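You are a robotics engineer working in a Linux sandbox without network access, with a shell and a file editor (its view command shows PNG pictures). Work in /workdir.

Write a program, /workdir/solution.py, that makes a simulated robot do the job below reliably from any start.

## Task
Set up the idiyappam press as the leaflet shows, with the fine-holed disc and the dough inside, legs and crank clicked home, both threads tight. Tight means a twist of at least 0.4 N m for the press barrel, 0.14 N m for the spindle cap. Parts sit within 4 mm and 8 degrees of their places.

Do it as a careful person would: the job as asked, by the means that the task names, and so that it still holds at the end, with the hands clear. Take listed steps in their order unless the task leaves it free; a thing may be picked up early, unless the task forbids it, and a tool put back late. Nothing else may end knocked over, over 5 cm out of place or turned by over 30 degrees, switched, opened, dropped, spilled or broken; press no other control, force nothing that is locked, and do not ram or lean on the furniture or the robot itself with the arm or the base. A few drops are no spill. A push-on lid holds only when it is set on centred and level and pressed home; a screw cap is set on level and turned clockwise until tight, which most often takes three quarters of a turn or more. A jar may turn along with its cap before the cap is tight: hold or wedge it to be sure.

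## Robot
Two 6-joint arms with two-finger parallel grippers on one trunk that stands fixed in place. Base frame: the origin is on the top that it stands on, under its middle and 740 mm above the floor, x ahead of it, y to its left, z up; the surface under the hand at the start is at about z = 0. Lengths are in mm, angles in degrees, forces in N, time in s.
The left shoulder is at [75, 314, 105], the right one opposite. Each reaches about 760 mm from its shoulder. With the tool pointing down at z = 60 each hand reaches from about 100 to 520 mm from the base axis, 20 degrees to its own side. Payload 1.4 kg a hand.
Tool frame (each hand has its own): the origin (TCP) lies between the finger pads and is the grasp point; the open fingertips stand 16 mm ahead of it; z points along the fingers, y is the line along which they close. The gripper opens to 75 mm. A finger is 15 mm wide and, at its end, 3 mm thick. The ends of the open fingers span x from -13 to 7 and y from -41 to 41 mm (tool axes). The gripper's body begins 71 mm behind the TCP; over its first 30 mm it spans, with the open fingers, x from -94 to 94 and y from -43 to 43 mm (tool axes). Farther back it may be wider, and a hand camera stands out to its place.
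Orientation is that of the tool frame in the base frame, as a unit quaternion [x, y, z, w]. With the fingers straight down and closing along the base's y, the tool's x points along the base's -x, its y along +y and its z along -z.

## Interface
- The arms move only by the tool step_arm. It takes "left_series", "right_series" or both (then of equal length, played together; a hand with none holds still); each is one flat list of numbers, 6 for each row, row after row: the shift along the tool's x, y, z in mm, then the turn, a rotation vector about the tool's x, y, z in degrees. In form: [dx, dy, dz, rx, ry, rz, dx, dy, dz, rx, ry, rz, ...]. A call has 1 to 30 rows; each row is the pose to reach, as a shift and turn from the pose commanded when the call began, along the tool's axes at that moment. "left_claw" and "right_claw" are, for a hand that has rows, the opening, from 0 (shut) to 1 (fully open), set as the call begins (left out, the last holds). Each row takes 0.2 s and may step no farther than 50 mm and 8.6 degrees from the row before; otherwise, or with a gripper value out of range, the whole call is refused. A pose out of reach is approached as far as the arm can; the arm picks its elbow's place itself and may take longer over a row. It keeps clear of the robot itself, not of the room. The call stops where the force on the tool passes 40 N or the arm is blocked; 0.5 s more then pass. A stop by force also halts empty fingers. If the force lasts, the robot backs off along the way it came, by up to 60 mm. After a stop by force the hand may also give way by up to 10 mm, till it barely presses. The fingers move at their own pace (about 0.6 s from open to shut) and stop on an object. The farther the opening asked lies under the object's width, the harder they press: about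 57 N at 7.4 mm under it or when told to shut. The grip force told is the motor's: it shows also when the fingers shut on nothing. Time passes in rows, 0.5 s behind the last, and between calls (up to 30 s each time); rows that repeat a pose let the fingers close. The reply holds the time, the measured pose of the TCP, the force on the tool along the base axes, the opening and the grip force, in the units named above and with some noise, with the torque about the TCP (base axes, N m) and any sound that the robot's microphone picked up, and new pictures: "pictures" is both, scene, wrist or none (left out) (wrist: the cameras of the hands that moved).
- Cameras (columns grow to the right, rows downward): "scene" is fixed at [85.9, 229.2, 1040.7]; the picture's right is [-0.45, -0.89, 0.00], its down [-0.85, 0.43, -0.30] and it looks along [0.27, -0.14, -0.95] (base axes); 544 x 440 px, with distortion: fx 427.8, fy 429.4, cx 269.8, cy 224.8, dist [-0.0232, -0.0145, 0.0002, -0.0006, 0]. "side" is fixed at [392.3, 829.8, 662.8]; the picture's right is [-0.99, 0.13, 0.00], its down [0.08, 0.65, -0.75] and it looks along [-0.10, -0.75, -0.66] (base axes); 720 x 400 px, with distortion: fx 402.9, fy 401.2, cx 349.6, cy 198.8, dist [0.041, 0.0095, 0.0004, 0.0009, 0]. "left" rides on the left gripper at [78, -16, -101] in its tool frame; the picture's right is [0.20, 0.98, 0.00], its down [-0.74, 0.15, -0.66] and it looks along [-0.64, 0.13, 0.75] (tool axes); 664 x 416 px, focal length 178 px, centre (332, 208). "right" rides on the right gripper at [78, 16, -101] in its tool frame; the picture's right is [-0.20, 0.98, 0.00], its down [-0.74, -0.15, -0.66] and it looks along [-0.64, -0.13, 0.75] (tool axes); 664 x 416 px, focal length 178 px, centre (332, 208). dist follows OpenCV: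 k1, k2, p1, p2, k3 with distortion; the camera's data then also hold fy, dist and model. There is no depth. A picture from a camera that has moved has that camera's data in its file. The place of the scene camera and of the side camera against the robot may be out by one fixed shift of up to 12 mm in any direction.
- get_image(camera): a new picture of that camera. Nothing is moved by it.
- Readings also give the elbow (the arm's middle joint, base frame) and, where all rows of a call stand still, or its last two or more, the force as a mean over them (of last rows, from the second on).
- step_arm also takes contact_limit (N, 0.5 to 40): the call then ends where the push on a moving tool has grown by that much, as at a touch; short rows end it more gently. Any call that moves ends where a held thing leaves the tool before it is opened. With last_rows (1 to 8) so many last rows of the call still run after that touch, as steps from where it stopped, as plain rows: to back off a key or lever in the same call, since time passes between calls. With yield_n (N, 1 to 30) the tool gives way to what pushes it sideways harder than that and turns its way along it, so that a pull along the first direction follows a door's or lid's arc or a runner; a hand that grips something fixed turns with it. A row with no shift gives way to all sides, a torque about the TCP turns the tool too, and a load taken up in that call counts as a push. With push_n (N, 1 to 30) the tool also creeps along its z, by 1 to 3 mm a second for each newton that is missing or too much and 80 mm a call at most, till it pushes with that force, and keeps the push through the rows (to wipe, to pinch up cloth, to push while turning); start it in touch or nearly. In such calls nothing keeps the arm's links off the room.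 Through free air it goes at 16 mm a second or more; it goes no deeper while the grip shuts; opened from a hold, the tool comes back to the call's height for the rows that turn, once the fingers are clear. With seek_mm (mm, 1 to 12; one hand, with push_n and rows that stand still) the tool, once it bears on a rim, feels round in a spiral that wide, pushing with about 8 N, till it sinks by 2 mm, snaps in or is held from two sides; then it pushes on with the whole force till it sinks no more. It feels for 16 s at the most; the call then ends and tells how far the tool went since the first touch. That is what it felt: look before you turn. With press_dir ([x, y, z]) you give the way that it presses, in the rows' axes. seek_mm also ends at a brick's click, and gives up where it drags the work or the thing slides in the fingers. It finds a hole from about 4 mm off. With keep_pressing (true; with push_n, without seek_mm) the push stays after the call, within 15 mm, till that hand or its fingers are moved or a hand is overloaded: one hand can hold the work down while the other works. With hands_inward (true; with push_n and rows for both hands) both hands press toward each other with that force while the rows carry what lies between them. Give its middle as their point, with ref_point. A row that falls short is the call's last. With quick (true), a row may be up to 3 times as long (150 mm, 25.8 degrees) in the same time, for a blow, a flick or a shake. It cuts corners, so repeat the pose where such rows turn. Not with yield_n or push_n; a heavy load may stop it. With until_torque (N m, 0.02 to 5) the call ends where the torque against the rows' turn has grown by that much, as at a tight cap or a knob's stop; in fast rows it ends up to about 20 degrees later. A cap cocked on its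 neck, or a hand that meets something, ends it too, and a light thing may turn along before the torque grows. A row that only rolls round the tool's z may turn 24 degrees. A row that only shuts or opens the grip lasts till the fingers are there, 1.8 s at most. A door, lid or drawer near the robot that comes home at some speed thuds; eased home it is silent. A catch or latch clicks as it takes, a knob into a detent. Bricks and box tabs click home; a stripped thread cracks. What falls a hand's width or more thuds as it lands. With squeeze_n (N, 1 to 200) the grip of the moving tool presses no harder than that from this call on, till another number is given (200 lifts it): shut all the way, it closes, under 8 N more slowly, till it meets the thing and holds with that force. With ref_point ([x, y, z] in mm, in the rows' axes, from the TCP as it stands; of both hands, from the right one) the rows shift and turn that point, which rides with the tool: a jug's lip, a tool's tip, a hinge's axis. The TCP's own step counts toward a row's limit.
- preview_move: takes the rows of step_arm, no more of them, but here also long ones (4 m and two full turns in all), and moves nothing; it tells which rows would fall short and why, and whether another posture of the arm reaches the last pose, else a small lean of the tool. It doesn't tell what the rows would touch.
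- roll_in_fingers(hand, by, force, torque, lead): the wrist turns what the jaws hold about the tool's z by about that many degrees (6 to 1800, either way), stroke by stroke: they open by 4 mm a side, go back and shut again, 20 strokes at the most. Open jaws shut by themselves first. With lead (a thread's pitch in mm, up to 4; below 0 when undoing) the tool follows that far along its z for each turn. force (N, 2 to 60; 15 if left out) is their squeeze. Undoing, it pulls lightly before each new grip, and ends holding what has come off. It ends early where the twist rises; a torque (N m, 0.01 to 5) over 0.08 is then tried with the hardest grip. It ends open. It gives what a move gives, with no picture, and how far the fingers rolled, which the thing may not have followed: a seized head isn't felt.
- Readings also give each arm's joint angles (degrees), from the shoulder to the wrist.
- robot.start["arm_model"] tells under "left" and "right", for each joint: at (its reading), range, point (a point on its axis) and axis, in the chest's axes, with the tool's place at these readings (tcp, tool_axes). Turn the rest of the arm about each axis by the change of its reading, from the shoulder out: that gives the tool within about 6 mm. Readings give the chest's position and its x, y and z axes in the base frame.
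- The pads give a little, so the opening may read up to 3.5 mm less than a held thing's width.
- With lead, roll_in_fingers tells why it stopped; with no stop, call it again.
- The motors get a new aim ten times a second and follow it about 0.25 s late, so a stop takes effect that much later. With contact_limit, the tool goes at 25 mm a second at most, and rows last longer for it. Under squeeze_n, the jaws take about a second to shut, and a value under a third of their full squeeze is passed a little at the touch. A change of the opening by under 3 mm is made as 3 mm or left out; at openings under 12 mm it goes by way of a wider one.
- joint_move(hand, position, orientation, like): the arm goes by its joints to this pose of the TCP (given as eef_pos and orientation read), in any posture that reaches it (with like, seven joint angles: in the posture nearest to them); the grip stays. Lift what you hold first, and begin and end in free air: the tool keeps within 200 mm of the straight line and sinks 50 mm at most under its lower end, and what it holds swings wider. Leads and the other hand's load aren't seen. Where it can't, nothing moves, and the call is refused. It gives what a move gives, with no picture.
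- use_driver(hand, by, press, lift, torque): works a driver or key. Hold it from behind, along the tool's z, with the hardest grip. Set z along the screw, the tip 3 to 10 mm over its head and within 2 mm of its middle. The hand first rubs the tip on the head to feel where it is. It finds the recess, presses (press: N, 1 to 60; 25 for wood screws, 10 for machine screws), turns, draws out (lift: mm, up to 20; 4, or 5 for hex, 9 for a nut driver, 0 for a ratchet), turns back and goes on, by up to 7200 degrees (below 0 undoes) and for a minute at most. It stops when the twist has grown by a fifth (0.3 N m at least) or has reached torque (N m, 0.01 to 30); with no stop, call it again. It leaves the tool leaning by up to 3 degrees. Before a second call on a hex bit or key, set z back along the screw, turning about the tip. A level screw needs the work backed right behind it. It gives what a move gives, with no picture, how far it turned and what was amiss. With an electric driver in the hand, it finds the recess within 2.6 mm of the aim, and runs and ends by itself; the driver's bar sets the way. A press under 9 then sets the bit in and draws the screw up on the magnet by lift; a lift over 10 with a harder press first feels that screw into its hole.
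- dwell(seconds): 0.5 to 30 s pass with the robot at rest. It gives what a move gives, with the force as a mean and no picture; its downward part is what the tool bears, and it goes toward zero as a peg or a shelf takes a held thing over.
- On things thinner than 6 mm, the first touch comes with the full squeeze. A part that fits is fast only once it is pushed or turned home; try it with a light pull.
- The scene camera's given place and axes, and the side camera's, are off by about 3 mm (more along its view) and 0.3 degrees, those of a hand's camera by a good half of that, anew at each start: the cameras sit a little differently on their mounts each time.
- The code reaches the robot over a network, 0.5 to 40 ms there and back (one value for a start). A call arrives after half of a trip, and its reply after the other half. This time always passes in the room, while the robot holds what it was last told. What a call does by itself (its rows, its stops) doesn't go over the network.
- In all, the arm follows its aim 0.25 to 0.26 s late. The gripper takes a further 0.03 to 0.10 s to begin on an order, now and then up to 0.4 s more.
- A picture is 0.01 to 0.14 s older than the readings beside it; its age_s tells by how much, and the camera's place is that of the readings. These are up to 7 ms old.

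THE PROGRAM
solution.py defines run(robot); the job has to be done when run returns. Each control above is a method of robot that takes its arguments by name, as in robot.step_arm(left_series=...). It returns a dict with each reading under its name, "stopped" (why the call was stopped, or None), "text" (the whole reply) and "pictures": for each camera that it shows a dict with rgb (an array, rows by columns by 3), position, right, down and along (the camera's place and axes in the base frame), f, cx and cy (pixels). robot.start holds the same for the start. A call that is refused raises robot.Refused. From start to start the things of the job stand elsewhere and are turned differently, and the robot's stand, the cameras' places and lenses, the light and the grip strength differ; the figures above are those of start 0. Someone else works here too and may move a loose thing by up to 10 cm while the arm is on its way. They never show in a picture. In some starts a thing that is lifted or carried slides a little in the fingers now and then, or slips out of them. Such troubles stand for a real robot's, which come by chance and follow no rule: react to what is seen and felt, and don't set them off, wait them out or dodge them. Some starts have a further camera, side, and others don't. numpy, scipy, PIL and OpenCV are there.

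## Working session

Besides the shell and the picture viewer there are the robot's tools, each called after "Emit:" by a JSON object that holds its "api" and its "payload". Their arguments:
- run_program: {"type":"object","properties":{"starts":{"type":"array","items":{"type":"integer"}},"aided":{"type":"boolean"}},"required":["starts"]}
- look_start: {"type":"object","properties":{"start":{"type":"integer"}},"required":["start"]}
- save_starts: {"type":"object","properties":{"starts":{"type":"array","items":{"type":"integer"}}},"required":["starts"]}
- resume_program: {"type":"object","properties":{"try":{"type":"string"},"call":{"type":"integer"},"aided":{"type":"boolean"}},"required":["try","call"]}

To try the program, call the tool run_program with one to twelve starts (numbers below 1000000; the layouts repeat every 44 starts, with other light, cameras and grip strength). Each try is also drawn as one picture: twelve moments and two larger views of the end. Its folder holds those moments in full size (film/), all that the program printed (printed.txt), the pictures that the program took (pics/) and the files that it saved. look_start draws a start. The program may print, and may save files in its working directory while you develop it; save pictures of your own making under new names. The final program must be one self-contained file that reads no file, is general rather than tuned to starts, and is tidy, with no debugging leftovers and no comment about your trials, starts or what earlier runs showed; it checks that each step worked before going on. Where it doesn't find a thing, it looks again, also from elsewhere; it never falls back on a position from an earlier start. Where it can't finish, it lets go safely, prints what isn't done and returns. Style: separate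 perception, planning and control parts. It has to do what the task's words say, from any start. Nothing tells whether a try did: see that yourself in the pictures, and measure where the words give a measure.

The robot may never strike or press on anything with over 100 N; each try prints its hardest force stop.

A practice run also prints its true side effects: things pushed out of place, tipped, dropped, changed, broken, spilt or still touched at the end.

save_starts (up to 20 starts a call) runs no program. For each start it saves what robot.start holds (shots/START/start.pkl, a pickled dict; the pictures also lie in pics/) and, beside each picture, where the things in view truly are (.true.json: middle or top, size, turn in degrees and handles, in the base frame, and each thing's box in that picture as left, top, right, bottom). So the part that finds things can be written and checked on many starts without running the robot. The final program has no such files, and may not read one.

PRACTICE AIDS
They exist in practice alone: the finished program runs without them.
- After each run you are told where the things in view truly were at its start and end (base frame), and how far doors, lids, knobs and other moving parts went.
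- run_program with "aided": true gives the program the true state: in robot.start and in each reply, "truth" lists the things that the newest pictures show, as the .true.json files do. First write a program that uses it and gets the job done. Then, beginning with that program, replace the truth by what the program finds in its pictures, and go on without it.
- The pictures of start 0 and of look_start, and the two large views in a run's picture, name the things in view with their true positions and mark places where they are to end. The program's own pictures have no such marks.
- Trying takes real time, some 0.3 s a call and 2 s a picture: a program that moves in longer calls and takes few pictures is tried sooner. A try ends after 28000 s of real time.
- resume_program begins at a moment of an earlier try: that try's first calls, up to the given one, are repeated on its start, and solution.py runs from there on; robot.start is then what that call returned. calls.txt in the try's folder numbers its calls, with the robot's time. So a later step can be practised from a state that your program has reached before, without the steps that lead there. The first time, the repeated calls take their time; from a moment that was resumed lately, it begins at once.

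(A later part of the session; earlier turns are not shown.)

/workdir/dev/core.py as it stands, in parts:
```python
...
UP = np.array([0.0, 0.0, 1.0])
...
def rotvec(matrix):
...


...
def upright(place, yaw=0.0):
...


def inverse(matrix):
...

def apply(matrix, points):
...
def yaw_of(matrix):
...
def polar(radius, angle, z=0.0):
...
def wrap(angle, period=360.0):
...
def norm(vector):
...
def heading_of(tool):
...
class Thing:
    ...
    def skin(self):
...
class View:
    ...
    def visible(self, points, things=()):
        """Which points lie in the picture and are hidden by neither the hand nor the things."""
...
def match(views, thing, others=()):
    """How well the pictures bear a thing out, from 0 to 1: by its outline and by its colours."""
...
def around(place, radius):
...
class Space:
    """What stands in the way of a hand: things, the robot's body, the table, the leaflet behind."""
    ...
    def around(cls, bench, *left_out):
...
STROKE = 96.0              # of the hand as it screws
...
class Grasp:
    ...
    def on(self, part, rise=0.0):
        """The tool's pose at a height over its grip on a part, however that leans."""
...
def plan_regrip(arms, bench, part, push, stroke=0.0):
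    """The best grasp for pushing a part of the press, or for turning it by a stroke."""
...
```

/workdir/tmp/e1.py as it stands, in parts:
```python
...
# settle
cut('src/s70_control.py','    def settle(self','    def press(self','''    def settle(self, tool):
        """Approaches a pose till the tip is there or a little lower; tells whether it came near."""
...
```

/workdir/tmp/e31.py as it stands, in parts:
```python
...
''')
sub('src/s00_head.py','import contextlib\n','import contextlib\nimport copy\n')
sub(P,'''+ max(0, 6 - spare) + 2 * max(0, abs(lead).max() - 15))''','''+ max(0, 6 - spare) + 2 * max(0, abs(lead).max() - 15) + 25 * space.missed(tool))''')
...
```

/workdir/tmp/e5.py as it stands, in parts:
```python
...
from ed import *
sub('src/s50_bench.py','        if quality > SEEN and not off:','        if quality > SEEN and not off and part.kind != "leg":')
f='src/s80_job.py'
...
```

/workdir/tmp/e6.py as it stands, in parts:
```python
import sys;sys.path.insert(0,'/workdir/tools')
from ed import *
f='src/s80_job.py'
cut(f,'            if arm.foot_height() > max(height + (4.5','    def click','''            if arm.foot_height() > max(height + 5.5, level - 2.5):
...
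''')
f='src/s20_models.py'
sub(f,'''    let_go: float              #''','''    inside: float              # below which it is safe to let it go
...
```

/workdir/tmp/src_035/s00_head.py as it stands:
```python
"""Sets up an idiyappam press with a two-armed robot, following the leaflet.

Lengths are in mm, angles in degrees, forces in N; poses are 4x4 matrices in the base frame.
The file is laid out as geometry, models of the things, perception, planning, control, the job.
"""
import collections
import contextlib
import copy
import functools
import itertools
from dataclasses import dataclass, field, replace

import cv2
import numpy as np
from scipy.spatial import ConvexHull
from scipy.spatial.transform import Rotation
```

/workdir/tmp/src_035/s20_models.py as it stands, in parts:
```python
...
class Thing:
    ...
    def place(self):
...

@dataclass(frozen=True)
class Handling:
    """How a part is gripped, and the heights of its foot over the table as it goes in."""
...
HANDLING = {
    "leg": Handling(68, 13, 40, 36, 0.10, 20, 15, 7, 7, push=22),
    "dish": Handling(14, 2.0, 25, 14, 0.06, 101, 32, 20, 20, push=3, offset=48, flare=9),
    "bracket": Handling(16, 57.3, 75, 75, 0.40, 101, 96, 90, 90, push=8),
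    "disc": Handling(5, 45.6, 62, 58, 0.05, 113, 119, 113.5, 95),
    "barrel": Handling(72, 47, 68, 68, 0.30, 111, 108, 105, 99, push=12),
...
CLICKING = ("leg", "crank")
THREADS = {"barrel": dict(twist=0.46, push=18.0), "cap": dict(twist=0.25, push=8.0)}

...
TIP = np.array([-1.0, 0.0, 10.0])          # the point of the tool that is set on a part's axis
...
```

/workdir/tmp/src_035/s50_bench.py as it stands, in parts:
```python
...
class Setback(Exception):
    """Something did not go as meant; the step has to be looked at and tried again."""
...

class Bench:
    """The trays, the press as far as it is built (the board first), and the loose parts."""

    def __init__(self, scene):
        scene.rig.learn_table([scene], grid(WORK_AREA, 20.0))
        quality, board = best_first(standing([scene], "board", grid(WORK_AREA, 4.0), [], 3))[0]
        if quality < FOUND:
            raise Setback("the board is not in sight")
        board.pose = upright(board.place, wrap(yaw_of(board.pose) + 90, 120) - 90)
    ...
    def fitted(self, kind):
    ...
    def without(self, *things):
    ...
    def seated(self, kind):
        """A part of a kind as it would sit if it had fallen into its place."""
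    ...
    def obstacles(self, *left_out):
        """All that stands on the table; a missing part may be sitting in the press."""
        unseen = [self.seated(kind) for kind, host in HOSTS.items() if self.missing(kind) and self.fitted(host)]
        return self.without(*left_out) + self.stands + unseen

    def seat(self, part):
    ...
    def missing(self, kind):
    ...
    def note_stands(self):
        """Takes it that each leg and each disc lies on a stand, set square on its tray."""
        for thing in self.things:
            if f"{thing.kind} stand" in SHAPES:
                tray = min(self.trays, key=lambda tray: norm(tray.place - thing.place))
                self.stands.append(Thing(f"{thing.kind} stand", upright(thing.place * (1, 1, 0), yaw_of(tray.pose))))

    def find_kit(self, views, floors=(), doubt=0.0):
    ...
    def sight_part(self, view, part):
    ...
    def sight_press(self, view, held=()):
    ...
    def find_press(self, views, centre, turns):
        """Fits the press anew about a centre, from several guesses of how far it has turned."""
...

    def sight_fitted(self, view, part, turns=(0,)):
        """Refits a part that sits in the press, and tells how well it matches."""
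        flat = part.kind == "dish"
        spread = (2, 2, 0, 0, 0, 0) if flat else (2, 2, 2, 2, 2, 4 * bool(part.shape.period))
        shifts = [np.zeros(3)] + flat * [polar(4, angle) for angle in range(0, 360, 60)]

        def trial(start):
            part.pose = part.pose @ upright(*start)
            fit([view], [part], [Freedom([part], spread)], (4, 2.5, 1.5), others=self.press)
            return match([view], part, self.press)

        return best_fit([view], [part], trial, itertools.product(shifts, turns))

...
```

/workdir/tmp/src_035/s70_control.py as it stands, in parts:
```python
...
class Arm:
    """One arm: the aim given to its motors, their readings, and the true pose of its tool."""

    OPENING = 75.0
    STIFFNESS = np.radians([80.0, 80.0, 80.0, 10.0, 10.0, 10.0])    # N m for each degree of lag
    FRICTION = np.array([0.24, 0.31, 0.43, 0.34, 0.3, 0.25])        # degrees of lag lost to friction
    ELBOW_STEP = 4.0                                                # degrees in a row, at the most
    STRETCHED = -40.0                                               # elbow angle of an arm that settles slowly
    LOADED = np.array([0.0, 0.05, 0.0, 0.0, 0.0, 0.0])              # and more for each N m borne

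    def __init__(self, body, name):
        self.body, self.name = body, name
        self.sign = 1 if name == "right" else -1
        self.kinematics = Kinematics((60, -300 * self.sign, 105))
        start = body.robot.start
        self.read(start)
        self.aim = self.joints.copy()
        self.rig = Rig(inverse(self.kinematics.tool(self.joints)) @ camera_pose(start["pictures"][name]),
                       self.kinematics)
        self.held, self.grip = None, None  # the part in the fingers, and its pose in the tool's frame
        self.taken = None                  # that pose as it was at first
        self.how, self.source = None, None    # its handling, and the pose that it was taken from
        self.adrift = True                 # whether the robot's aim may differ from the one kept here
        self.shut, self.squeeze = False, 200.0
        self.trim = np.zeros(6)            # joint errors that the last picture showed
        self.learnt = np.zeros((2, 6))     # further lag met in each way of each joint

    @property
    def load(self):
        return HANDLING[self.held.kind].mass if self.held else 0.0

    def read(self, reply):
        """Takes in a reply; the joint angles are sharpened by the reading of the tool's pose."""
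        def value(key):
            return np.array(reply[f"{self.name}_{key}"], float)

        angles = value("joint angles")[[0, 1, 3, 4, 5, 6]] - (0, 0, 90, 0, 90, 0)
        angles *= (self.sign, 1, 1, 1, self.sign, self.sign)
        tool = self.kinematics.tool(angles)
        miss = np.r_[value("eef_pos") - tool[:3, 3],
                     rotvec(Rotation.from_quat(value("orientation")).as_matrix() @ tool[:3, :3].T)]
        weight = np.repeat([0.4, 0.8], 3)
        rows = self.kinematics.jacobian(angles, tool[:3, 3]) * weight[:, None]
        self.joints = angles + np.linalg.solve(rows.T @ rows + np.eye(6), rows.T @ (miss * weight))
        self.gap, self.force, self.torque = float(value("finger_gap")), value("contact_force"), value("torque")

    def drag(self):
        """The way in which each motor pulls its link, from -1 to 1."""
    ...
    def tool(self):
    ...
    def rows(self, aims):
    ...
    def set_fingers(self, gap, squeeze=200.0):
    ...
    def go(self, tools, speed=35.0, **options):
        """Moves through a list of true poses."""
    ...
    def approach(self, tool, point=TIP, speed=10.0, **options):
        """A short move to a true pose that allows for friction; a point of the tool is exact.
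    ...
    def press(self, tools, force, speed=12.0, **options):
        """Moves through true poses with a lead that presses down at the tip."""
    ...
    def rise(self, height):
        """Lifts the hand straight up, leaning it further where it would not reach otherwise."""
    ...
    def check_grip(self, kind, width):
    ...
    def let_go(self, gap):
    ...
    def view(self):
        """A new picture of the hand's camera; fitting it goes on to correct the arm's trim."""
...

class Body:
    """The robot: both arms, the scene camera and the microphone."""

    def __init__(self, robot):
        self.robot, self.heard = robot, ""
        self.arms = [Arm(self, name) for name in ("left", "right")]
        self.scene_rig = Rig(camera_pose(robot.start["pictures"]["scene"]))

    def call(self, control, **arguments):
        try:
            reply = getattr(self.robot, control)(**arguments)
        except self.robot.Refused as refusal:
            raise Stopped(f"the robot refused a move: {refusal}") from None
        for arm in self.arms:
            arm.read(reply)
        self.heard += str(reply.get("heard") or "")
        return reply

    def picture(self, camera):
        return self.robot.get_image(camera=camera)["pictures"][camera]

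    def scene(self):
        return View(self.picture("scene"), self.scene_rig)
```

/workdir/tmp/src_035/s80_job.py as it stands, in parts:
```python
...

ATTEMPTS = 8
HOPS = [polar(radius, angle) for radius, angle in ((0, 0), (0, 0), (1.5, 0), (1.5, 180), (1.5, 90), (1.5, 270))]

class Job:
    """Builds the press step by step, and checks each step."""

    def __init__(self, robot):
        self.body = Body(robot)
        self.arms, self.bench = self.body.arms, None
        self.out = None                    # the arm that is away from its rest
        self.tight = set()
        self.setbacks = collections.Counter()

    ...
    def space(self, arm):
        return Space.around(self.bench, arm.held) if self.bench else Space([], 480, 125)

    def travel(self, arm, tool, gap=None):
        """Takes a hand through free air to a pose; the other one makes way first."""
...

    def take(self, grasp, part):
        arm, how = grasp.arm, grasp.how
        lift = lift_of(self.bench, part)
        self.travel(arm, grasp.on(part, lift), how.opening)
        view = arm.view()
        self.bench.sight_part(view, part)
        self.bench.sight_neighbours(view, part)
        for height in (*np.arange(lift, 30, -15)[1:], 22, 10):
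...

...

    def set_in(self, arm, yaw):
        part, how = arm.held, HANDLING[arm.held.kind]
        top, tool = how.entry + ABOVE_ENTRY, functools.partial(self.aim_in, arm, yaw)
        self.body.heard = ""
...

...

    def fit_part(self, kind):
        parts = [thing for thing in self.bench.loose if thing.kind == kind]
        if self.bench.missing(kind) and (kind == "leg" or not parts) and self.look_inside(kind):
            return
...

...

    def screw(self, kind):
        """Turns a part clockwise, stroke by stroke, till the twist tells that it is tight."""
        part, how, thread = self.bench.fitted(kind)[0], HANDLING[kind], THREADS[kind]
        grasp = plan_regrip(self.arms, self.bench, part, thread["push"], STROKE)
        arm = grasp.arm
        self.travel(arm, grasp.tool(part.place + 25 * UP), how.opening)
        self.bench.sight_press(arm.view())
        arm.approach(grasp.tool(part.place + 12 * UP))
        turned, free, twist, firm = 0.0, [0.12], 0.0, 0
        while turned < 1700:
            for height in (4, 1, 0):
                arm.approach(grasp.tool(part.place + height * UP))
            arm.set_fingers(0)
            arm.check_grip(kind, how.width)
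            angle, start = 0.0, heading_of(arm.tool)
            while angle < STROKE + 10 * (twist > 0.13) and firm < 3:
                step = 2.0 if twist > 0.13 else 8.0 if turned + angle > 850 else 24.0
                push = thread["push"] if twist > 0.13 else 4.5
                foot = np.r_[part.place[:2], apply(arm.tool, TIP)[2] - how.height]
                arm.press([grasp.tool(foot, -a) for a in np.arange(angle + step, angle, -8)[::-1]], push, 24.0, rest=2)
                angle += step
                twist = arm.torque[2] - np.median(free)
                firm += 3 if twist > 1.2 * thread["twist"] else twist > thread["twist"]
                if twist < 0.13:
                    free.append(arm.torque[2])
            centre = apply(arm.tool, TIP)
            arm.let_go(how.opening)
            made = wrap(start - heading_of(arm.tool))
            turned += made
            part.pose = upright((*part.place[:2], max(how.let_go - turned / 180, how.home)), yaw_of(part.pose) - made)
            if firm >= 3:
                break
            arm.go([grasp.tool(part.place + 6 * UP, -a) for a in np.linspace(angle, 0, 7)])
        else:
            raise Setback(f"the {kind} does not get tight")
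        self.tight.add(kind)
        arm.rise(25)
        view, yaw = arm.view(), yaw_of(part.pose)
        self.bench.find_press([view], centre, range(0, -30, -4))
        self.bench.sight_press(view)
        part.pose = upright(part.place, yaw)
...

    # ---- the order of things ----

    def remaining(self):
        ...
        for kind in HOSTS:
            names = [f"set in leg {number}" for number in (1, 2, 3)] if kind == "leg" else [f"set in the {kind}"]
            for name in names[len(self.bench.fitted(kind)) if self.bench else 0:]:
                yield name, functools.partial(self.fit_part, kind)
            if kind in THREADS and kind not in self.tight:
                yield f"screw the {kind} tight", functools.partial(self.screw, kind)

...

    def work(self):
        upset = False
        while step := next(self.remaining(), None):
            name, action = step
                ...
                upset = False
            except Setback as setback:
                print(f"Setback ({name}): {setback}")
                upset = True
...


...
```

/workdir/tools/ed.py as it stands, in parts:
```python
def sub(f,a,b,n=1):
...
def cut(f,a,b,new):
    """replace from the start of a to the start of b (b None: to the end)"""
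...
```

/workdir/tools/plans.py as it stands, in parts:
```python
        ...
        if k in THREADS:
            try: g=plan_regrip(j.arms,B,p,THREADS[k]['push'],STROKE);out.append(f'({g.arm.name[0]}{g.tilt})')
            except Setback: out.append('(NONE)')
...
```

```bash
cd /workdir; export OMP_NUM_THREADS=1; cat > tmp/e7.py <<'E'
import sys;sys.path.insert(0,'/workdir/tools')
from ed import *
cut('src/s00_head.py','"""Sets up','import collections','''"""Sets up an idiyappam press with a two-armed robot, following the leaflet.

The things are found by fitting the outlines of simple solids to the pictures. The same fit
learns the errors of the cameras and the arms, first from a look round the table and then anew
from a close view before each grip and each insertion. A step counts as done when it has been
seen, heard or felt to be; after a setback the table is looked over again and the step repeated.

Lengths are in mm, angles in degrees, forces in N; poses are 4x4 matrices in the base frame.
The file is laid out as geometry, models of the things, perception, planning, control, the job.
"""
''')
f='src/s50_bench.py'
sub(f,'''        unseen = [self.seated(kind) for kind, host in HOSTS.items() if self.missing(kind) and self.fitted(host)]
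''','''        unseen = [self.seated(kind) for kind, host in HOSTS.items()
                  if self.missing(kind) and self.fitted(host)]
''')
sub(f,'''                self.stands.append(Thing(f"{thing.kind} stand", upright(thing.place * (1, 1, 0), yaw_of(tray.pose))))
''','''                square = upright(thing.place * (1, 1, 0), yaw_of(tray.pose))
                self.stands.append(Thing(f"{thing.kind} stand", square))
''')
cut(f,'KIT = {','class Bench','''# How many there are of each part, and the height of its foot as it is laid out on a tray.
KIT = {"bracket": (1, 4), "dish": (1, 4), "barrel": (1, 4), "cap": (1, 4), "disc": (3, 14),
       "piston": (1, 4), "dough": (1, 4), "crank": (1, 4), "leg": (3, 7)}
# What each part goes onto or into, in the leaflet's order.
HOSTS = {"leg": "board", "dish": "board", "bracket": "board", "disc": "bracket", "barrel": "bracket",
         "dough": "barrel", "piston": "barrel", "cap": "barrel", "crank": "cap"}
TRAY_FLOOR, BOARD_TOP = 4.0, 20.0
PRESS_PLAY = (1.5, 1.5, 0, 0, 0, 2)          # how far the press may shift and turn between two pictures
FOUND = 0.4                                  # match over several views from which a thing counts as found
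SEEN = 0.3                                   # match in one view from which a thing counts as still there
GLIMPSED = 0.17                              # the same for a thing that is half hidden
INSIDE = {"dough": GLIMPSED, "disc": SEEN}   # the same for the parts that sit deep in the press
FINE_HOLES = 0.19                            # coarseness below which a disc is the fine-holed one


''')
f='src/s70_control.py'
cut(f,'    OPENING = 75.0','    def __init__','''    OPENING = 75.0
    STIFFNESS = np.radians([80.0, 80.0, 80.0, 10.0, 10.0, 10.0])    # N m for each degree of lag
    FRICTION = np.array([0.24, 0.31, 0.43, 0.34, 0.3, 0.25])        # degrees of lag lost to friction
    LOADED = np.array([0.0, 0.05, 0.0, 0.0, 0.0, 0.0])              # and more for each N m borne
    ELBOW_STEP = 4.0                                                # degrees in a row, at the most
    STRETCHED = -40.0                                               # elbow angle that settles slowly

''')
cut(f,'        self.held, self.grip = None','    @property','''        self.held, self.grip = None, None      # the part in the fingers, and its pose in the tool's frame
        self.taken = None                      # that pose as it was at first
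        self.how, self.source = None, None     # its handling, and the pose that it was taken from
        self.adrift = True                     # whether the robot's aim may differ from the one kept here
        self.shut, self.squeeze = False, 200.0
        self.trim = np.zeros(6)                # joint errors that the last picture showed
        self.learnt = np.zeros((2, 6))         # further lag met in each way of each joint

''')
sub(f,'''        self.joints = angles + np.linalg.solve(rows.T @ rows + np.eye(6), rows.T @ (miss * weight))
        self.gap, self.force, self.torque = float(value("finger_gap")), value("contact_force"), value("torque")
''','''        self.joints = angles + np.linalg.solve(rows.T @ rows + np.eye(6), rows.T @ (miss * weight))
        self.gap = float(value("finger_gap"))
        self.force, self.torque = value("contact_force"), value("torque")
''')
sub(f,'''class Body:''','''class TwistGauge:
    """Tells from an arm's torque readings (N m) how hard a thread resists."""

    def __init__(self, limit):
        self.limit, self.twist, self.passes = limit, 0.0, 0
        self.free = [0.12]                     # readings while the thread ran freely: the joints' friction

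    def read(self, torque):
        self.twist = torque - np.median(self.free)
        self.passes += 3 if self.twist > 1.2 * self.limit else self.twist > self.limit
        if not self.binding:
            self.free.append(torque)

    @property
    def binding(self):
        return self.twist > 0.13

    @property
    def tight(self):
        """Whether the twist has passed its limit three times, or once by far."""
        return self.passes >= 3


class Body:''')
f='src/s20_models.py'
cut(f,'THREADS = ','@dataclass(frozen=True)\nclass Fall','''
Thread = collections.namedtuple("Thread", "twist push")    # N m to be felt; N that hold the press still
THREADS = {"barrel": Thread(0.46, 18.0), "cap": Thread(0.25, 8.0)}
PITCH = 2.0


''')
f='src/s80_job.py'
cut(f,'ATTEMPTS = 8','class Job','''ATTEMPTS = 8               # at one step
MOST_TURN = 1700.0         # of a thread before it counts as not taking
HOPS = [np.zeros(3)] * 2 + [polar(1.5, angle) for angle in (0, 180, 90, 270)]    # aims round a goal


''')
sub(f,'''        self.tight = set()
''','''        self.tight = set()                 # the kinds of parts that have been screwed tight
''')
sub(f,'''        return Space.around(self.bench, arm.held) if self.bench else Space([], 480, 125)
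''','''        """What is in an arm's way; as long as the table is unknown, the hands stay high and near."""
        return Space.around(self.bench, arm.held) if self.bench else Space([], back=480, floor=125)
''')
sub(f,'''    def take(self, grasp, part):
''','''    def take(self, grasp, part):
        """Comes down on a part, looking twice on the way, grips it and lifts it free."""
''')
sub(f,'''    def set_in(self, arm, yaw):
''','''    def set_in(self, arm, yaw):
        """Brings the held part into its place, lets go, and checks that it is there."""
''')
sub(f,'''    def fit_part(self, kind):
''','''    def fit_part(self, kind):
        """Fetches the next part of a kind from wherever it is, and sets it in."""
''')
cut(f,'    def screw(self','    # ---- the order','''    def screw(self, kind):
        """Turns a part clockwise, stroke by stroke, till the twist tells that it is tight."""
        part, how, thread = self.bench.fitted(kind)[0], HANDLING[kind], THREADS[kind]
        grasp = plan_regrip(self.arms, self.bench, part, thread.push, STROKE)
        arm, gauge, turned = grasp.arm, TwistGauge(thread.twist), 0.0
        self.travel(arm, grasp.tool(part.place + 25 * UP), how.opening)
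        self.bench.sight_press(arm.view())
        arm.approach(grasp.tool(part.place + 12 * UP))
        while turned < MOST_TURN:
            for height in (4, 1, 0):
                arm.approach(grasp.tool(part.place + height * UP))
            arm.set_fingers(0)
            arm.check_grip(kind, how.width)
            start = heading_of(arm.tool)
            angle = self.stroke(grasp, part, gauge, turned)
            centre = apply(arm.tool, TIP)
            arm.let_go(how.opening)
            made = wrap(start - heading_of(arm.tool))
            turned += made
            height = max(how.let_go - PITCH * turned / 360, how.home)
            part.pose = upright((*part.place[:2], height), yaw_of(part.pose) - made)
            if gauge.tight:
                break
            arm.go([grasp.tool(part.place + 6 * UP, -back) for back in np.linspace(angle, 0, 7)])
        else:
            raise Setback(f"the {kind} does not get tight")
        self.tight.add(kind)
        arm.rise(25)
        self.bench.sight_screwed(arm.view(), part, centre)

    @staticmethod
    def stroke(grasp, part, gauge, turned):
        """Turns the gripped part by one stroke, more slowly toward the thread's end; gives the angle."""
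        arm, angle = grasp.arm, 0.0
        while angle < STROKE + 10 * gauge.binding and not gauge.tight:
            step = 2.0 if gauge.binding else 8.0 if turned + angle > 850 else 24.0
            push = THREADS[part.kind].push if gauge.binding else 4.5
            foot = np.r_[part.place[:2], apply(arm.tool, TIP)[2] - grasp.how.height]
            tools = [grasp.tool(foot, -ahead) for ahead in np.arange(angle + step, angle, -8)[::-1]]
            arm.press(tools, push, 24.0, rest=2)
            gauge.read(arm.torque[2])
            angle += step
        return angle

''')
sub('src/s50_bench.py','''    def sight_fitted(self''','''    def sight_screwed(self, view, part, centre):
        """Finds the press again after screwing, which may have dragged it round a little."""
        yaw = yaw_of(part.pose)
        self.find_press([view], centre, range(0, -30, -4))
        self.sight_press(view)
        part.pose = upright(part.place, yaw)
        self.sight_part(view, part)

    def sight_fitted(self''')
sub(f,'''            names = [f"set in leg {number}" for number in (1, 2, 3)] if kind == "leg" else [f"set in the {kind}"]
            for name in names[len(self.bench.fitted(kind)) if self.bench else 0:]:
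                yield name, functools.partial(self.fit_part, kind)
''','''            names = ["leg 1", "leg 2", "leg 3"] if kind == "leg" else [f"the {kind}"]
            for name in names[len(self.bench.fitted(kind)) if self.bench else 0:]:
                yield f"set in {name}", functools.partial(self.fit_part, kind)
''')
sub(f,'''    def work(self):
''','''    def work(self):
        """Goes through the steps; after a setback it takes stock of the table before it goes on."""
''')
sub(f,'''            except Setback as setback:
''','''            except (Setback, np.linalg.LinAlgError) as setback:
''')
sub('tools/plans.py',"THREADS[k]['push']","THREADS[k].push")
E
python tmp/e7.py; python tools/build.py dev/wrap.py; awk 'length>108{print FILENAME":"FNR": "$0}' src/*.py; python tools/plans.py runs/035_start27[24]; sed -n '/def withdraw/,$p' src/s80_job.py
```

```text
src/s40_search.py:125:         if match(views, thing, others) > quality + 0.1 and norm(rotvec(thing.pose @ inverse(level.pose))) > 3:
src/s50_bench.py:219:             if (norm(thing.place - part.place) < 200 and view.visible(thing.skin(), self.without(thing)).all()
035_start272 leg l4 leg l4 leg l4 dis l4 bra l4 dis l22 bar l31 (l22) dou l22 pis l28 cap r31 (l22) cra l43 8
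035_start274 leg l31 leg l10 leg l31 dis l13 bra r7 dis r4 bar r13 (r19) dou r22 pis r16 cap r13 (r22) cra r31 8
    def withdraw(self):
        """Puts back what the working hand still holds, and takes the hand out of the way."""
        arm = self.out
        if arm and arm.held and arm.held in self.bench.loose and arm.gap > 0.4:
            arm.held.pose = arm.tool @ arm.grip
            arm.rise(lift_of(self.bench, arm.held))
            self.put_down(arm, arm.source)
        elif arm:
            arm.held = None
            if arm.shut:
                arm.let_go(arm.gap + 15)
            arm.rise(HOVER)
        self.park()

    def work(self):
        """Goes through the steps; after a setback it takes stock of the table before it goes on."""
        upset = False
        while step := next(self.remaining(), None):
            name, action = step
            try:
                if upset:
                    self.withdraw()
                    if self.bench:
                        self.look_again(5 + self.setbacks[name] % 4)
                else:
                    action()
                upset = False
            except (Setback, np.linalg.LinAlgError) as setback:
                print(f"Setback ({name}): {setback}")
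                upset = True
                self.setbacks[name] += 1
                if self.setbacks[name] == ATTEMPTS:
                    return
        self.park()


def run(robot):
    job = Job(robot)
    try:
        job.work()
    except Exception as error:
        print(f"Broken off: {error!r}")
    for _ in range(3):
        with contextlib.suppress(Setback):
            job.withdraw()
    undone = [name for name, _ in job.remaining()]
    print("Not done: " + ", ".join(undone) if undone else "The press is set up.")
```

```bash
cd /workdir; export OMP_NUM_THREADS=1; cat > tmp/e8.py <<'E'
import sys;sys.path.insert(0,'/workdir/tools')
from ed import *
sub('src/s40_search.py','''        if match(views, thing, others) > quality + 0.1 and norm(rotvec(thing.pose @ inverse(level.pose))) > 3:
            found.append((match(views, thing, others), thing))
''','''        aslant = match(views, thing, others)
        if aslant > quality + 0.1 and norm(rotvec(thing.pose @ inverse(level.pose))) > 3:
            found.append((aslant, thing))
''')
sub('src/s50_bench.py','''            if (norm(thing.place - part.place) < 200 and view.visible(thing.skin(), self.without(thing)).all()
                    and match''','''            if (norm(thing.place - part.place) < 200
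                    and view.visible(thing.skin(), self.without(thing)).all()
                    and match''')
E
python tmp/e8.py; python tools/build.py dev/wrap.py; python -c "import solution"; df -h /workdir | tail -1
```

```text
/dev/vda        252G   20G   62G  25% /
```

Emit:
{"api": "run_program", "payload": {"starts": [320,321,322,323,324,325,326,327], "aided": true}}

```text
start 320: the program ran to its end; ended at 1057 s after 652 calls; force stops 0; side effects: none; picture: runs/036_start320/film.png
truly, at the start (base frame, mm): round press board middle [319.0, -146.0, 10.0], turned -90.0 degrees; noodle dish middle [319.0, 211.0, 14.0], turned -92.0 degrees; three-cornered bracket middle [319.0, 58.0, 15.0], turned -92.0 degrees; fine-holed disc middle [240.0, -385.0, 16.0], turned -93.0 degrees; rice dough roll middle [334.0, -301.0, 31.0], turned -93.0 degrees; brass piston middle [325.0, -379.0, 16.0], turned -93.0 degrees; press leg middle [457.0, 226.0, 54.0], turned -92.0 degrees; press leg middle [456.0, 171.0, 54.0], turned -92.0 degrees; press leg middle [454.0, 116.0, 54.0], turned -92.0 degrees; press barrel middle [418.0, -330.0, 44.0], turned -93.0 degrees; spindle cap middle [412.0, -443.0, 39.0], turned -93.0 degrees; press crank middle [320.0, -486.0, 23.0], turned -93.0 degrees; dark tray middle [328.0, -409.0, 7.0], turned -93.0 degrees; star-holed disc middle [244.0, -305.0, 16.0], turned -93.0 degrees; dark tray middle [356.0, 124.0, 10.0], turned -92.0 degrees; press leaflet middle [616.0, -152.0, 133.0], turned -91.0 degrees
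truly, at the end (base frame, mm): round press board middle [319.0, -147.0, 10.0], turned -94.0 degrees; noodle dish middle [321.0, -149.0, 30.0], turned -69.0 degrees; three-cornered bracket middle [334.0, -148.0, 101.0], turned -94.0 degrees; fine-holed disc middle [319.0, -147.0, 97.0], turned -41.0 degrees; rice dough roll middle [319.0, -147.0, 126.0], turned -68.0 degrees; brass piston middle [319.0, -147.0, 165.0], turned -62.0 degrees; press leg middle [291.0, -91.0, 54.0], turned -145.0 degrees; press leg middle [284.0, -199.0, 54.0], turned -143.0 degrees; press leg middle [381.0, -151.0, 54.0], turned -140.0 degrees; press barrel middle [316.0, -168.0, 139.0], turned -98.0 degrees; spindle cap middle [319.0, -147.0, 204.0], turned -42.0 degrees; press crank middle [342.0, -161.0, 246.0], turned -32.0 degrees; slotted disc middle [236.0, -465.0, 16.0], turned -93.0 degrees; dark tray middle [328.0, -409.0, 7.0], turned -93.0 degrees; star-holed disc middle [244.0, -305.0, 16.0], turned -93.0 degrees
SLID? 154 dish [ -1.   -2.  -12.1] 10
The press is set up.

start 321: the program ran to its end; ended at 1058 s after 644 calls; force stops 0; side effects: none; picture: runs/036_start321/film.png
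truly, at the start (base frame, mm): round press board middle [309.0, -125.0, 10.0], turned -88.0 degrees; noodle dish middle [314.0, 216.0, 14.0], turned -90.0 degrees; three-cornered bracket middle [320.0, 63.0, 15.0], turned -90.0 degrees; fine-holed disc middle [235.0, -384.0, 16.0], turned -89.0 degrees; rice dough roll middle [323.0, -294.0, 31.0], turned -89.0 degrees; brass piston middle [320.0, -372.0, 16.0], turned -89.0 degrees; press leg middle [452.0, 236.0, 54.0], turned -90.0 degrees; press leg middle [452.0, 181.0, 54.0], turned -90.0 degrees; press leg middle [452.0, 126.0, 54.0], turned -90.0 degrees; press barrel middle [408.0, -316.0, 44.0], turned -89.0 degrees; spindle cap middle [411.0, -430.0, 39.0], turned -89.0 degrees; press crank middle [322.0, -479.0, 23.0], turned -89.0 degrees; dark tray middle [325.0, -402.0, 7.0], turned -89.0 degrees; star-holed disc middle [233.0, -304.0, 16.0], turned -89.0 degrees; dark tray middle [354.0, 131.0, 10.0], turned -90.0 degrees; slotted disc middle [237.0, -464.0, 16.0], turned -89.0 degrees
truly, at the end (base frame, mm): round press board middle [309.0, -127.0, 10.0], turned -90.0 degrees; noodle dish middle [309.0, -127.0, 30.0], turned -61.0 degrees; three-cornered bracket middle [324.0, -127.0, 101.0], turned -90.0 degrees; fine-holed disc middle [308.0, -128.0, 97.0], turned -31.0 degrees; rice dough roll middle [309.0, -127.0, 126.0], turned -56.0 degrees; brass piston middle [309.0, -127.0, 165.0], turned -39.0 degrees; press leg middle [371.0, -127.0, 54.0], turned -137.0 degrees; press leg middle [278.0, -181.0, 54.0], turned -140.0 degrees; press leg middle [277.0, -73.0, 54.0], turned -128.0 degrees; press barrel middle [308.0, -148.0, 139.0], turned -93.0 degrees; spindle cap middle [309.0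, -127.0, 204.0], turned -34.0 degrees; press crank middle [334.0, -138.0, 246.0], turned -23.0 degrees; slotted disc middle [237.0, -464.0, 16.0], turned -89.0 degrees; dark tray middle [325.0, -402.0, 7.0], turned -89.0 degrees; star-holed disc middle [233.0, -304.0, 16.0], turned -89.0 degrees
SLID? 180 bracket [-0.  -0.4 -5.3] 1
The press is set up.

start 322: the program ran to its end; ended at 921 s after 355 calls; force stops 0; side effects: none; picture: runs/036_start322/film.png
truly, at the start (base frame, mm): round press board middle [332.0, 94.0, 10.0], turned -102.0 degrees; noodle dish middle [321.0, 458.0, 14.0], turned -90.0 degrees; three-cornered bracket middle [326.0, 305.0, 15.0], turned -90.0 degrees; fine-holed disc middle [230.0, -181.0, 16.0], turned -96.0 degrees; rice dough roll middle [329.0, -103.0, 31.0], turned -96.0 degrees; brass piston middle [316.0, -180.0, 16.0], turned -96.0 degrees; press leg middle [459.0, 478.0, 54.0], turned -90.0 degrees; press leg middle [459.0, 423.0, 54.0], turned -90.0 degrees; press leg middle [459.0, 368.0, 54.0], turned -90.0 degrees; press barrel middle [411.0, -136.0, 44.0], turned -96.0 degrees; spindle cap middle [399.0, -249.0, 39.0], turned -96.0 degrees; press crank middle [305.0, -287.0, 23.0], turned -96.0 degrees; dark tray middle [318.0, -210.0, 7.0], turned -96.0 degrees; slotted disc middle [222.0, -261.0, 16.0], turned -96.0 degrees; dark tray middle [361.0, 373.0, 10.0], turned -90.0 degrees; star-holed disc middle [238.0, -102.0, 16.0], turned -96.0 degrees
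truly, at the end (base frame, mm): round press board middle [332.0, 94.0, 10.0], turned -102.0 degrees; noodle dish middle [321.0, 458.0, 14.0], turned -90.0 degrees; three-cornered bracket middle [326.0, 305.0, 15.0], turned -90.0 degrees; fine-holed disc middle [230.0, -181.0, 16.0], turned -96.0 degrees; rice dough roll middle [329.0, -103.0, 31.0], turned -96.0 degrees; brass piston middle [316.0, -180.0, 16.0], turned -96.0 degrees; press leg middle [313.0, 153.0, 54.0], turned -129.0 degrees; press leg middle [510.0, 436.0, 15.0], turned -73.0 degrees; press leg middle [393.0, 81.0, 54.0], turned -133.0 degrees; press barrel middle [411.0, -136.0, 44.0], turned -96.0 degrees; spindle cap middle [399.0, -249.0, 39.0], turned -96.0 degrees; press crank middle [305.0, -287.0, 23.0], turned -96.0 degrees; slotted disc middle [222.0, -261.0, 16.0], turned -96.0 degrees; dark tray middle [361.0, 373.0, 10.0], turned -90.0 degrees
Setback (set in leg 3): stopped in row 6 (left hand): the held thing left the tool; the commanded pose is now the measured one
TIPPED 141 press leg [510.0, 436.0, 15.0] 104
Setback (set in leg 3): the leg is not to be found
TIPPED 177 press leg [510.0, 436.0, 15.0] 104
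Setback (set in leg 3): the leg is not to be found
TIPPED 217 press leg [510.0, 436.0, 15.0] 104
Setback (set in leg 3): the leg is not to be found
TIPPED 244 press leg [510.0, 436.0, 15.0] 104
Setback (set in leg 3): the leg is not to be found
TIPPED 275 press leg [510.0, 436.0, 15.0] 104
Setback (set in leg 3): the leg is not to be found
TIPPED 311 press leg [510.0, 436.0, 15.0] 104
Setback (set in leg 3): the leg is not to be found
TIPPED 351 press leg [510.0, 436.0, 15.0] 104
Setback (set in leg 3): the leg is not to be found
Not done: set in leg 3, set in the dish, set in the bracket, set in the disc, set in the barrel, screw the barrel tight, set in the dough, set in the piston, set in the cap, screw the cap tight, set in the crank

start 323: the program ran to its end; ended at 1121 s after 461 calls; force stops 0; side effects: press leg on the floor; picture: runs/036_start323/film.png
truly, at the start (base frame, mm): round press board middle [305.0, 164.0, 10.0], turned -84.0 degrees; noodle dish middle [280.0, 542.0, 14.0], turned -78.0 degrees; three-cornered bracket middle [318.0, 394.0, 15.0], turned -78.0 degrees; fine-holed disc middle [249.0, -81.0, 16.0], turned -97.0 degrees; rice dough roll middle [350.0, -5.0, 31.0], turned -97.0 degrees; brass piston middle [335.0, -81.0, 16.0], turned -97.0 degrees; press leg middle [410.0, 592.0, 54.0], turned -78.0 degrees; press leg middle [422.0, 538.0, 54.0], turned -78.0 degrees; press leg middle [434.0, 484.0, 54.0], turned -78.0 degrees; press barrel middle [431.0, -40.0, 44.0], turned -97.0 degrees; spindle cap middle [417.0, -152.0, 39.0], turned -97.0 degrees; press crank middle [321.0, -188.0, 23.0], turned -97.0 degrees; dark tray middle [337.0, 468.0, 10.0], turned -78.0 degrees; dark tray middle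 [336.0, -112.0, 7.0], turned -97.0 degrees; slotted disc middle [239.0, -160.0, 16.0], turned -97.0 degrees; press leaflet middle [615.0, 170.0, 133.0], turned -90.0 degrees
truly, at the end (base frame, mm): round press board middle [304.0, 165.0, 10.0], turned -84.0 degrees; noodle dish middle [280.0, 542.0, 14.0], turned -78.0 degrees; three-cornered bracket middle [318.0, 394.0, 15.0], turned -78.0 degrees; fine-holed disc middle [249.0, -81.0, 16.0], turned -97.0 degrees; rice dough roll middle [350.0, -5.0, 31.0], turned -97.0 degrees; brass piston middle [335.0, -81.0, 16.0], turned -97.0 degrees; press leg middle [107.0, 686.0, -732.0], turned 157.0 degrees; press leg middle [365.0, 171.0, 54.0], turned -134.0 degrees; press leg middle [279.0, 108.0, 54.0], turned -145.0 degrees; press barrel middle [431.0, -40.0, 44.0], turned -97.0 degrees; spindle cap middle [417.0, -152.0, 39.0], turned -97.0 degrees; press crank middle [321.0, -188.0, 23.0], turned -97.0 degrees; dark tray middle [337.0, 468.0, 10.0], turned -78.0 degrees
Setback (set in leg 1): the leg does not click home
TIPPED 126 press leg [107.0, 686.0, -732.0] 92
Setback (set in leg 3): the leg is not to be found
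TIPPED 239 press leg [107.0, 686.0, -732.0] 92
Setback (set in leg 3): the leg is not to be found
TIPPED 276 press leg [107.0, 686.0, -732.0] 92
Setback (set in leg 3): the leg is not to be found
TIPPED 317 press leg [107.0, 686.0, -732.0] 92
Setback (set in leg 3): the leg is not to be found
TIPPED 346 press leg [107.0, 686.0, -732.0] 92
Setback (set in leg 3): the leg is not to be found
TIPPED 379 press leg [107.0, 686.0, -732.0] 92
Setback (set in leg 3): the leg is not to be found
TIPPED 416 press leg [107.0, 686.0, -732.0] 92
Setback (set in leg 3): the leg is not to be found
TIPPED 457 press leg [107.0, 686.0, -732.0] 92
Setback (set in leg 3): the leg is not to be found
Not done: set in leg 3, set in the dish, set in the bracket, set in the disc, set in the barrel, screw the barrel tight, set in the dough, set in the piston, set in the cap, screw the cap tight, set in the crank

start 324: the program ran to its end; ended at 1389 s after 792 calls; force stops 0; side effects: none; picture: runs/036_start324/film.png
truly, at the start (base frame, mm): round press board middle [311.0, -115.0, 10.0], turned -97.0 degrees; noodle dish middle [285.0, 264.0, 14.0], turned -97.0 degrees; three-cornered bracket middle [272.0, 112.0, 15.0], turned -97.0 degrees; fine-holed disc middle [259.0, -377.0, 16.0], turned -94.0 degrees; rice dough roll middle [354.0, -294.0, 31.0], turned -94.0 degrees; brass piston middle [345.0, -372.0, 16.0], turned -94.0 degrees; press leg middle [424.0, 267.0, 54.0], turned -97.0 degrees; press leg middle [417.0, 213.0, 54.0], turned -97.0 degrees; press leg middle [411.0, 158.0, 54.0], turned -97.0 degrees; press barrel middle [438.0, -324.0, 44.0], turned -94.0 degrees; spindle cap middle [431.0, -437.0, 39.0], turned -94.0 degrees; press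 crank middle [338.0, -479.0, 23.0], turned -94.0 degrees; dark tray middle [348.0, -402.0, 7.0], turned -94.0 degrees; star-holed disc middle [264.0, -297.0, 16.0], turned -94.0 degrees; dark tray middle [314.0, 175.0, 10.0], turned -97.0 degrees; slotted disc middle [254.0, -456.0, 16.0], turned -94.0 degrees
truly, at the end (base frame, mm): round press board middle [316.0, -118.0, 10.0], turned -102.0 degrees; noodle dish middle [316.0, -118.0, 30.0], turned 168.0 degrees; three-cornered bracket middle [332.0, -122.0, 101.0], turned -102.0 degrees; fine-holed disc middle [316.0, -119.0, 97.0], turned -37.0 degrees; rice dough roll middle [318.0, -120.0, 126.0], turned -62.0 degrees; brass piston middle [317.0, -118.0, 165.0], turned -43.0 degrees; press leg middle [275.0, -164.0, 54.0], turned -165.0 degrees; press leg middle [297.0, -59.0, 54.0], turned -147.0 degrees; press leg middle [377.0, -131.0, 54.0], turned -134.0 degrees; press barrel middle [310.0, -139.0, 139.0], turned -107.0 degrees; spindle cap middle [316.0, -118.0, 204.0], turned -36.0 degrees; press crank middle [341.0, -106.0, 246.0], turned 26.0 degrees; slotted disc middle [254.0, -456.0, 16.0], turned -94.0 degrees; dark tray middle [348.0, -402.0, 7.0], turned -94.0 degrees; star-holed disc middle [264.0, -297.0, 16.0], turned -94.0 degrees
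Setback (set in the dish): stopped in row 5 (left hand): the held thing left the tool; the commanded pose is now the measured one
Setback (set in the dish): the dish sits off its place
Setback (set in the crank): the crank is not where it was
The press is set up.

start 325: the program ran to its end; ended at 1028 s after 637 calls; force stops 0; side effects: none; picture: runs/036_start325/film.png
truly, at the start (base frame, mm): round press board middle [337.0, 162.0, 10.0], turned -84.0 degrees; noodle dish middle [292.0, 509.0, 14.0], turned -85.0 degrees; three-cornered bracket middle [310.0, 357.0, 15.0], turned -85.0 degrees; fine-holed disc middle [245.0, -99.0, 16.0], turned -89.0 degrees; rice dough roll middle [334.0, -11.0, 31.0], turned -89.0 degrees; brass piston middle [330.0, -89.0, 16.0], turned -89.0 degrees; press leg middle [428.0, 540.0, 54.0], turned -85.0 degrees; press leg middle [433.0, 485.0, 54.0], turned -85.0 degrees; press leg middle [437.0, 431.0, 54.0], turned -85.0 degrees; press barrel middle [420.0, -34.0, 44.0], turned -89.0 degrees; spindle cap middle [421.0, -148.0, 39.0], turned -89.0 degrees; press crank middle [331.0, -196.0, 23.0], turned -89.0 degrees; slotted disc middle [246.0, -179.0, 16.0], turned -89.0 degrees; dark tray middle [335.0, -118.0, 7.0], turned -89.0 degrees; dark tray middle [339.0, 428.0, 10.0], turned -85.0 degrees; star-holed disc middle [245.0, -19.0, 16.0], turned -89.0 degrees
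truly, at the end (base frame, mm): round press board middle [336.0, 160.0, 10.0], turned -86.0 degrees; noodle dish middle [337.0, 161.0, 30.0], turned -138.0 degrees; three-cornered bracket middle [351.0, 161.0, 101.0], turned -87.0 degrees; fine-holed disc middle [335.0, 161.0, 97.0], turned -53.0 degrees; rice dough roll middle [336.0, 161.0, 126.0], turned -68.0 degrees; brass piston middle [336.0, 160.0, 165.0], turned -61.0 degrees; press leg middle [398.0, 165.0, 54.0], turned -126.0 degrees; press leg middle [309.0, 105.0, 54.0], turned -152.0 degrees; press leg middle [301.0, 212.0, 54.0], turned -126.0 degrees; press barrel middle [335.0, 139.0, 139.0], turned -90.0 degrees; spindle cap middle [336.0, 160.0, 204.0], turned -80.0 degrees; press crank middle [337.0, 133.0, 246.0], turned -86.0 degrees; dark tray middle [339.0, 428.0, 10.0], turned -85.0 degrees; slotted disc middle [246.0, -179.0, 16.0], turned -89.0 degrees
The press is set up.

start 326: the program ran to its end; ended at 1462 s after 686 calls; force stops 0; side effects: none; picture: runs/036_start326/film.png
truly, at the start (base frame, mm): round press board middle [354.0, 161.0, 10.0], turned -76.0 degrees; noodle dish middle [300.0, 550.0, 14.0], turned -100.0 degrees; three-cornered bracket middle [279.0, 399.0, 15.0], turned -100.0 degrees; fine-holed disc middle [268.0, -96.0, 16.0], turned -91.0 degrees; rice dough roll middle [358.0, -9.0, 31.0], turned -91.0 degrees; brass piston middle [353.0, -87.0, 16.0], turned -91.0 degrees; press leg middle [440.0, 546.0, 54.0], turned -100.0 degrees; press leg middle [430.0, 492.0, 54.0], turned -100.0 degrees; press leg middle [420.0, 437.0, 54.0], turned -100.0 degrees; press barrel middle [443.0, -34.0, 44.0], turned -91.0 degrees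; spindle cap middle [442.0, -148.0, 39.0], turned -91.0 degrees; press crank middle [352.0, -194.0, 23.0], turned -91.0 degrees; slotted disc middle [267.0, -176.0, 16.0], turned -91.0 degrees; dark tray middle [357.0, -117.0, 7.0], turned -91.0 degrees; dark tray middle [325.0, 460.0, 10.0], turned -100.0 degrees; star-holed disc middle [268.0, -16.0, 16.0], turned -91.0 degrees
truly, at the end (base frame, mm): round press board middle [354.0, 161.0, 10.0], turned -78.0 degrees; noodle dish middle [356.0, 162.0, 30.0], turned -153.0 degrees; three-cornered bracket middle [365.0, 369.0, 15.0], turned -128.0 degrees; fine-holed disc middle [353.0, 378.0, 11.0], turned 13.0 degrees; rice dough roll middle [351.0, 377.0, 40.0], turned -1.0 degrees; brass piston middle [353.0, -87.0, 16.0], turned -91.0 degrees; press leg middle [313.0, 207.0, 54.0], turned -155.0 degrees; press leg middle [334.0, 102.0, 54.0], turned -149.0 degrees; press leg middle [415.0, 173.0, 54.0], turned -127.0 degrees; press barrel middle [374.0, 374.0, 53.0], turned -12.0 degrees; spindle cap middle [442.0, -148.0, 39.0], turned -91.0 degrees; press crank middle [352.0, -194.0, 23.0], turned -91.0 degrees; dark tray middle [324.0, 460.0, 10.0], turned -100.0 degrees
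Setback (set in the dish): the dish is not where it was
Setback (set in the dough): the dough does not show in its place
Setback (set in the dough): the dough is not to be found
Setback (set in the dough): the dough is not to be found
Setback (set in the dough): the dough is not to be found
Setback (set in the dough): the dough is not to be found
Setback (set in the dough): the dough is not to be found
Setback (set in the dough): the dough is not to be found
Setback (set in the dough): the dough is not to be found
Not done: set in the dough, set in the piston, set in the cap, screw the cap tight, set in the crank

start 327: the program ran to its end; ended at 1090 s after 657 calls; force stops 0; side effects: none; picture: runs/036_start327/film.png
truly, at the start (base frame, mm): round press board middle [354.0, 89.0, 10.0], turned -88.0 degrees; noodle dish middle [268.0, 453.0, 14.0], turned -98.0 degrees; three-cornered bracket middle [253.0, 300.0, 15.0], turned -98.0 degrees; fine-holed disc middle [251.0, -175.0, 16.0], turned -102.0 degrees; rice dough roll middle [357.0, -107.0, 31.0], turned -102.0 degrees; brass piston middle [336.0, -182.0, 16.0], turned -102.0 degrees; press leg middle [407.0, 454.0, 54.0], turned -98.0 degrees; press leg middle [400.0, 399.0, 54.0], turned -98.0 degrees; press leg middle [392.0, 345.0, 54.0], turned -98.0 degrees; press barrel middle [435.0, -148.0, 44.0], turned -102.0 degrees; spindle cap middle [412.0, -259.0, 39.0], turned -102.0 degrees; press crank middle [314.0, -287.0, 23.0], turned -102.0 degrees; dark tray middle [296.0, 363.0, 10.0], turned -98.0 degrees; dark tray middle [335.0, -213.0, 7.0], turned -102.0 degrees; slotted disc middle [235.0, -253.0, 16.0], turned -102.0 degrees; star-holed disc middle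 [267.0, -97.0, 16.0], turned -102.0 degrees
truly, at the end (base frame, mm): round press board middle [352.0, 91.0, 10.0], turned -93.0 degrees; noodle dish middle [351.0, 92.0, 30.0], turned -160.0 degrees; three-cornered bracket middle [367.0, 90.0, 101.0], turned -93.0 degrees; fine-holed disc middle [352.0, 90.0, 97.0], turned -75.0 degrees; rice dough roll middle [350.0, 91.0, 126.0], turned -84.0 degrees; brass piston middle [351.0, 91.0, 165.0], turned -76.0 degrees; press leg middle [324.0, 146.0, 54.0], turned -158.0 degrees; press leg middle [319.0, 38.0, 54.0], turned -164.0 degrees; press leg middle [414.0, 87.0, 54.0], turned -140.0 degrees; press barrel middle [350.0, 70.0, 139.0], turned -96.0 degrees; spindle cap middle [352.0, 91.0, 204.0], turned -55.0 degrees; press crank middle [351.0, 64.0, 246.0], turned -91.0 degrees; dark tray middle [296.0, 363.0, 10.0], turned -98.0 degrees; slotted disc middle [235.0, -253.0, 16.0], turned -102.0 degrees
The press is set up.
```

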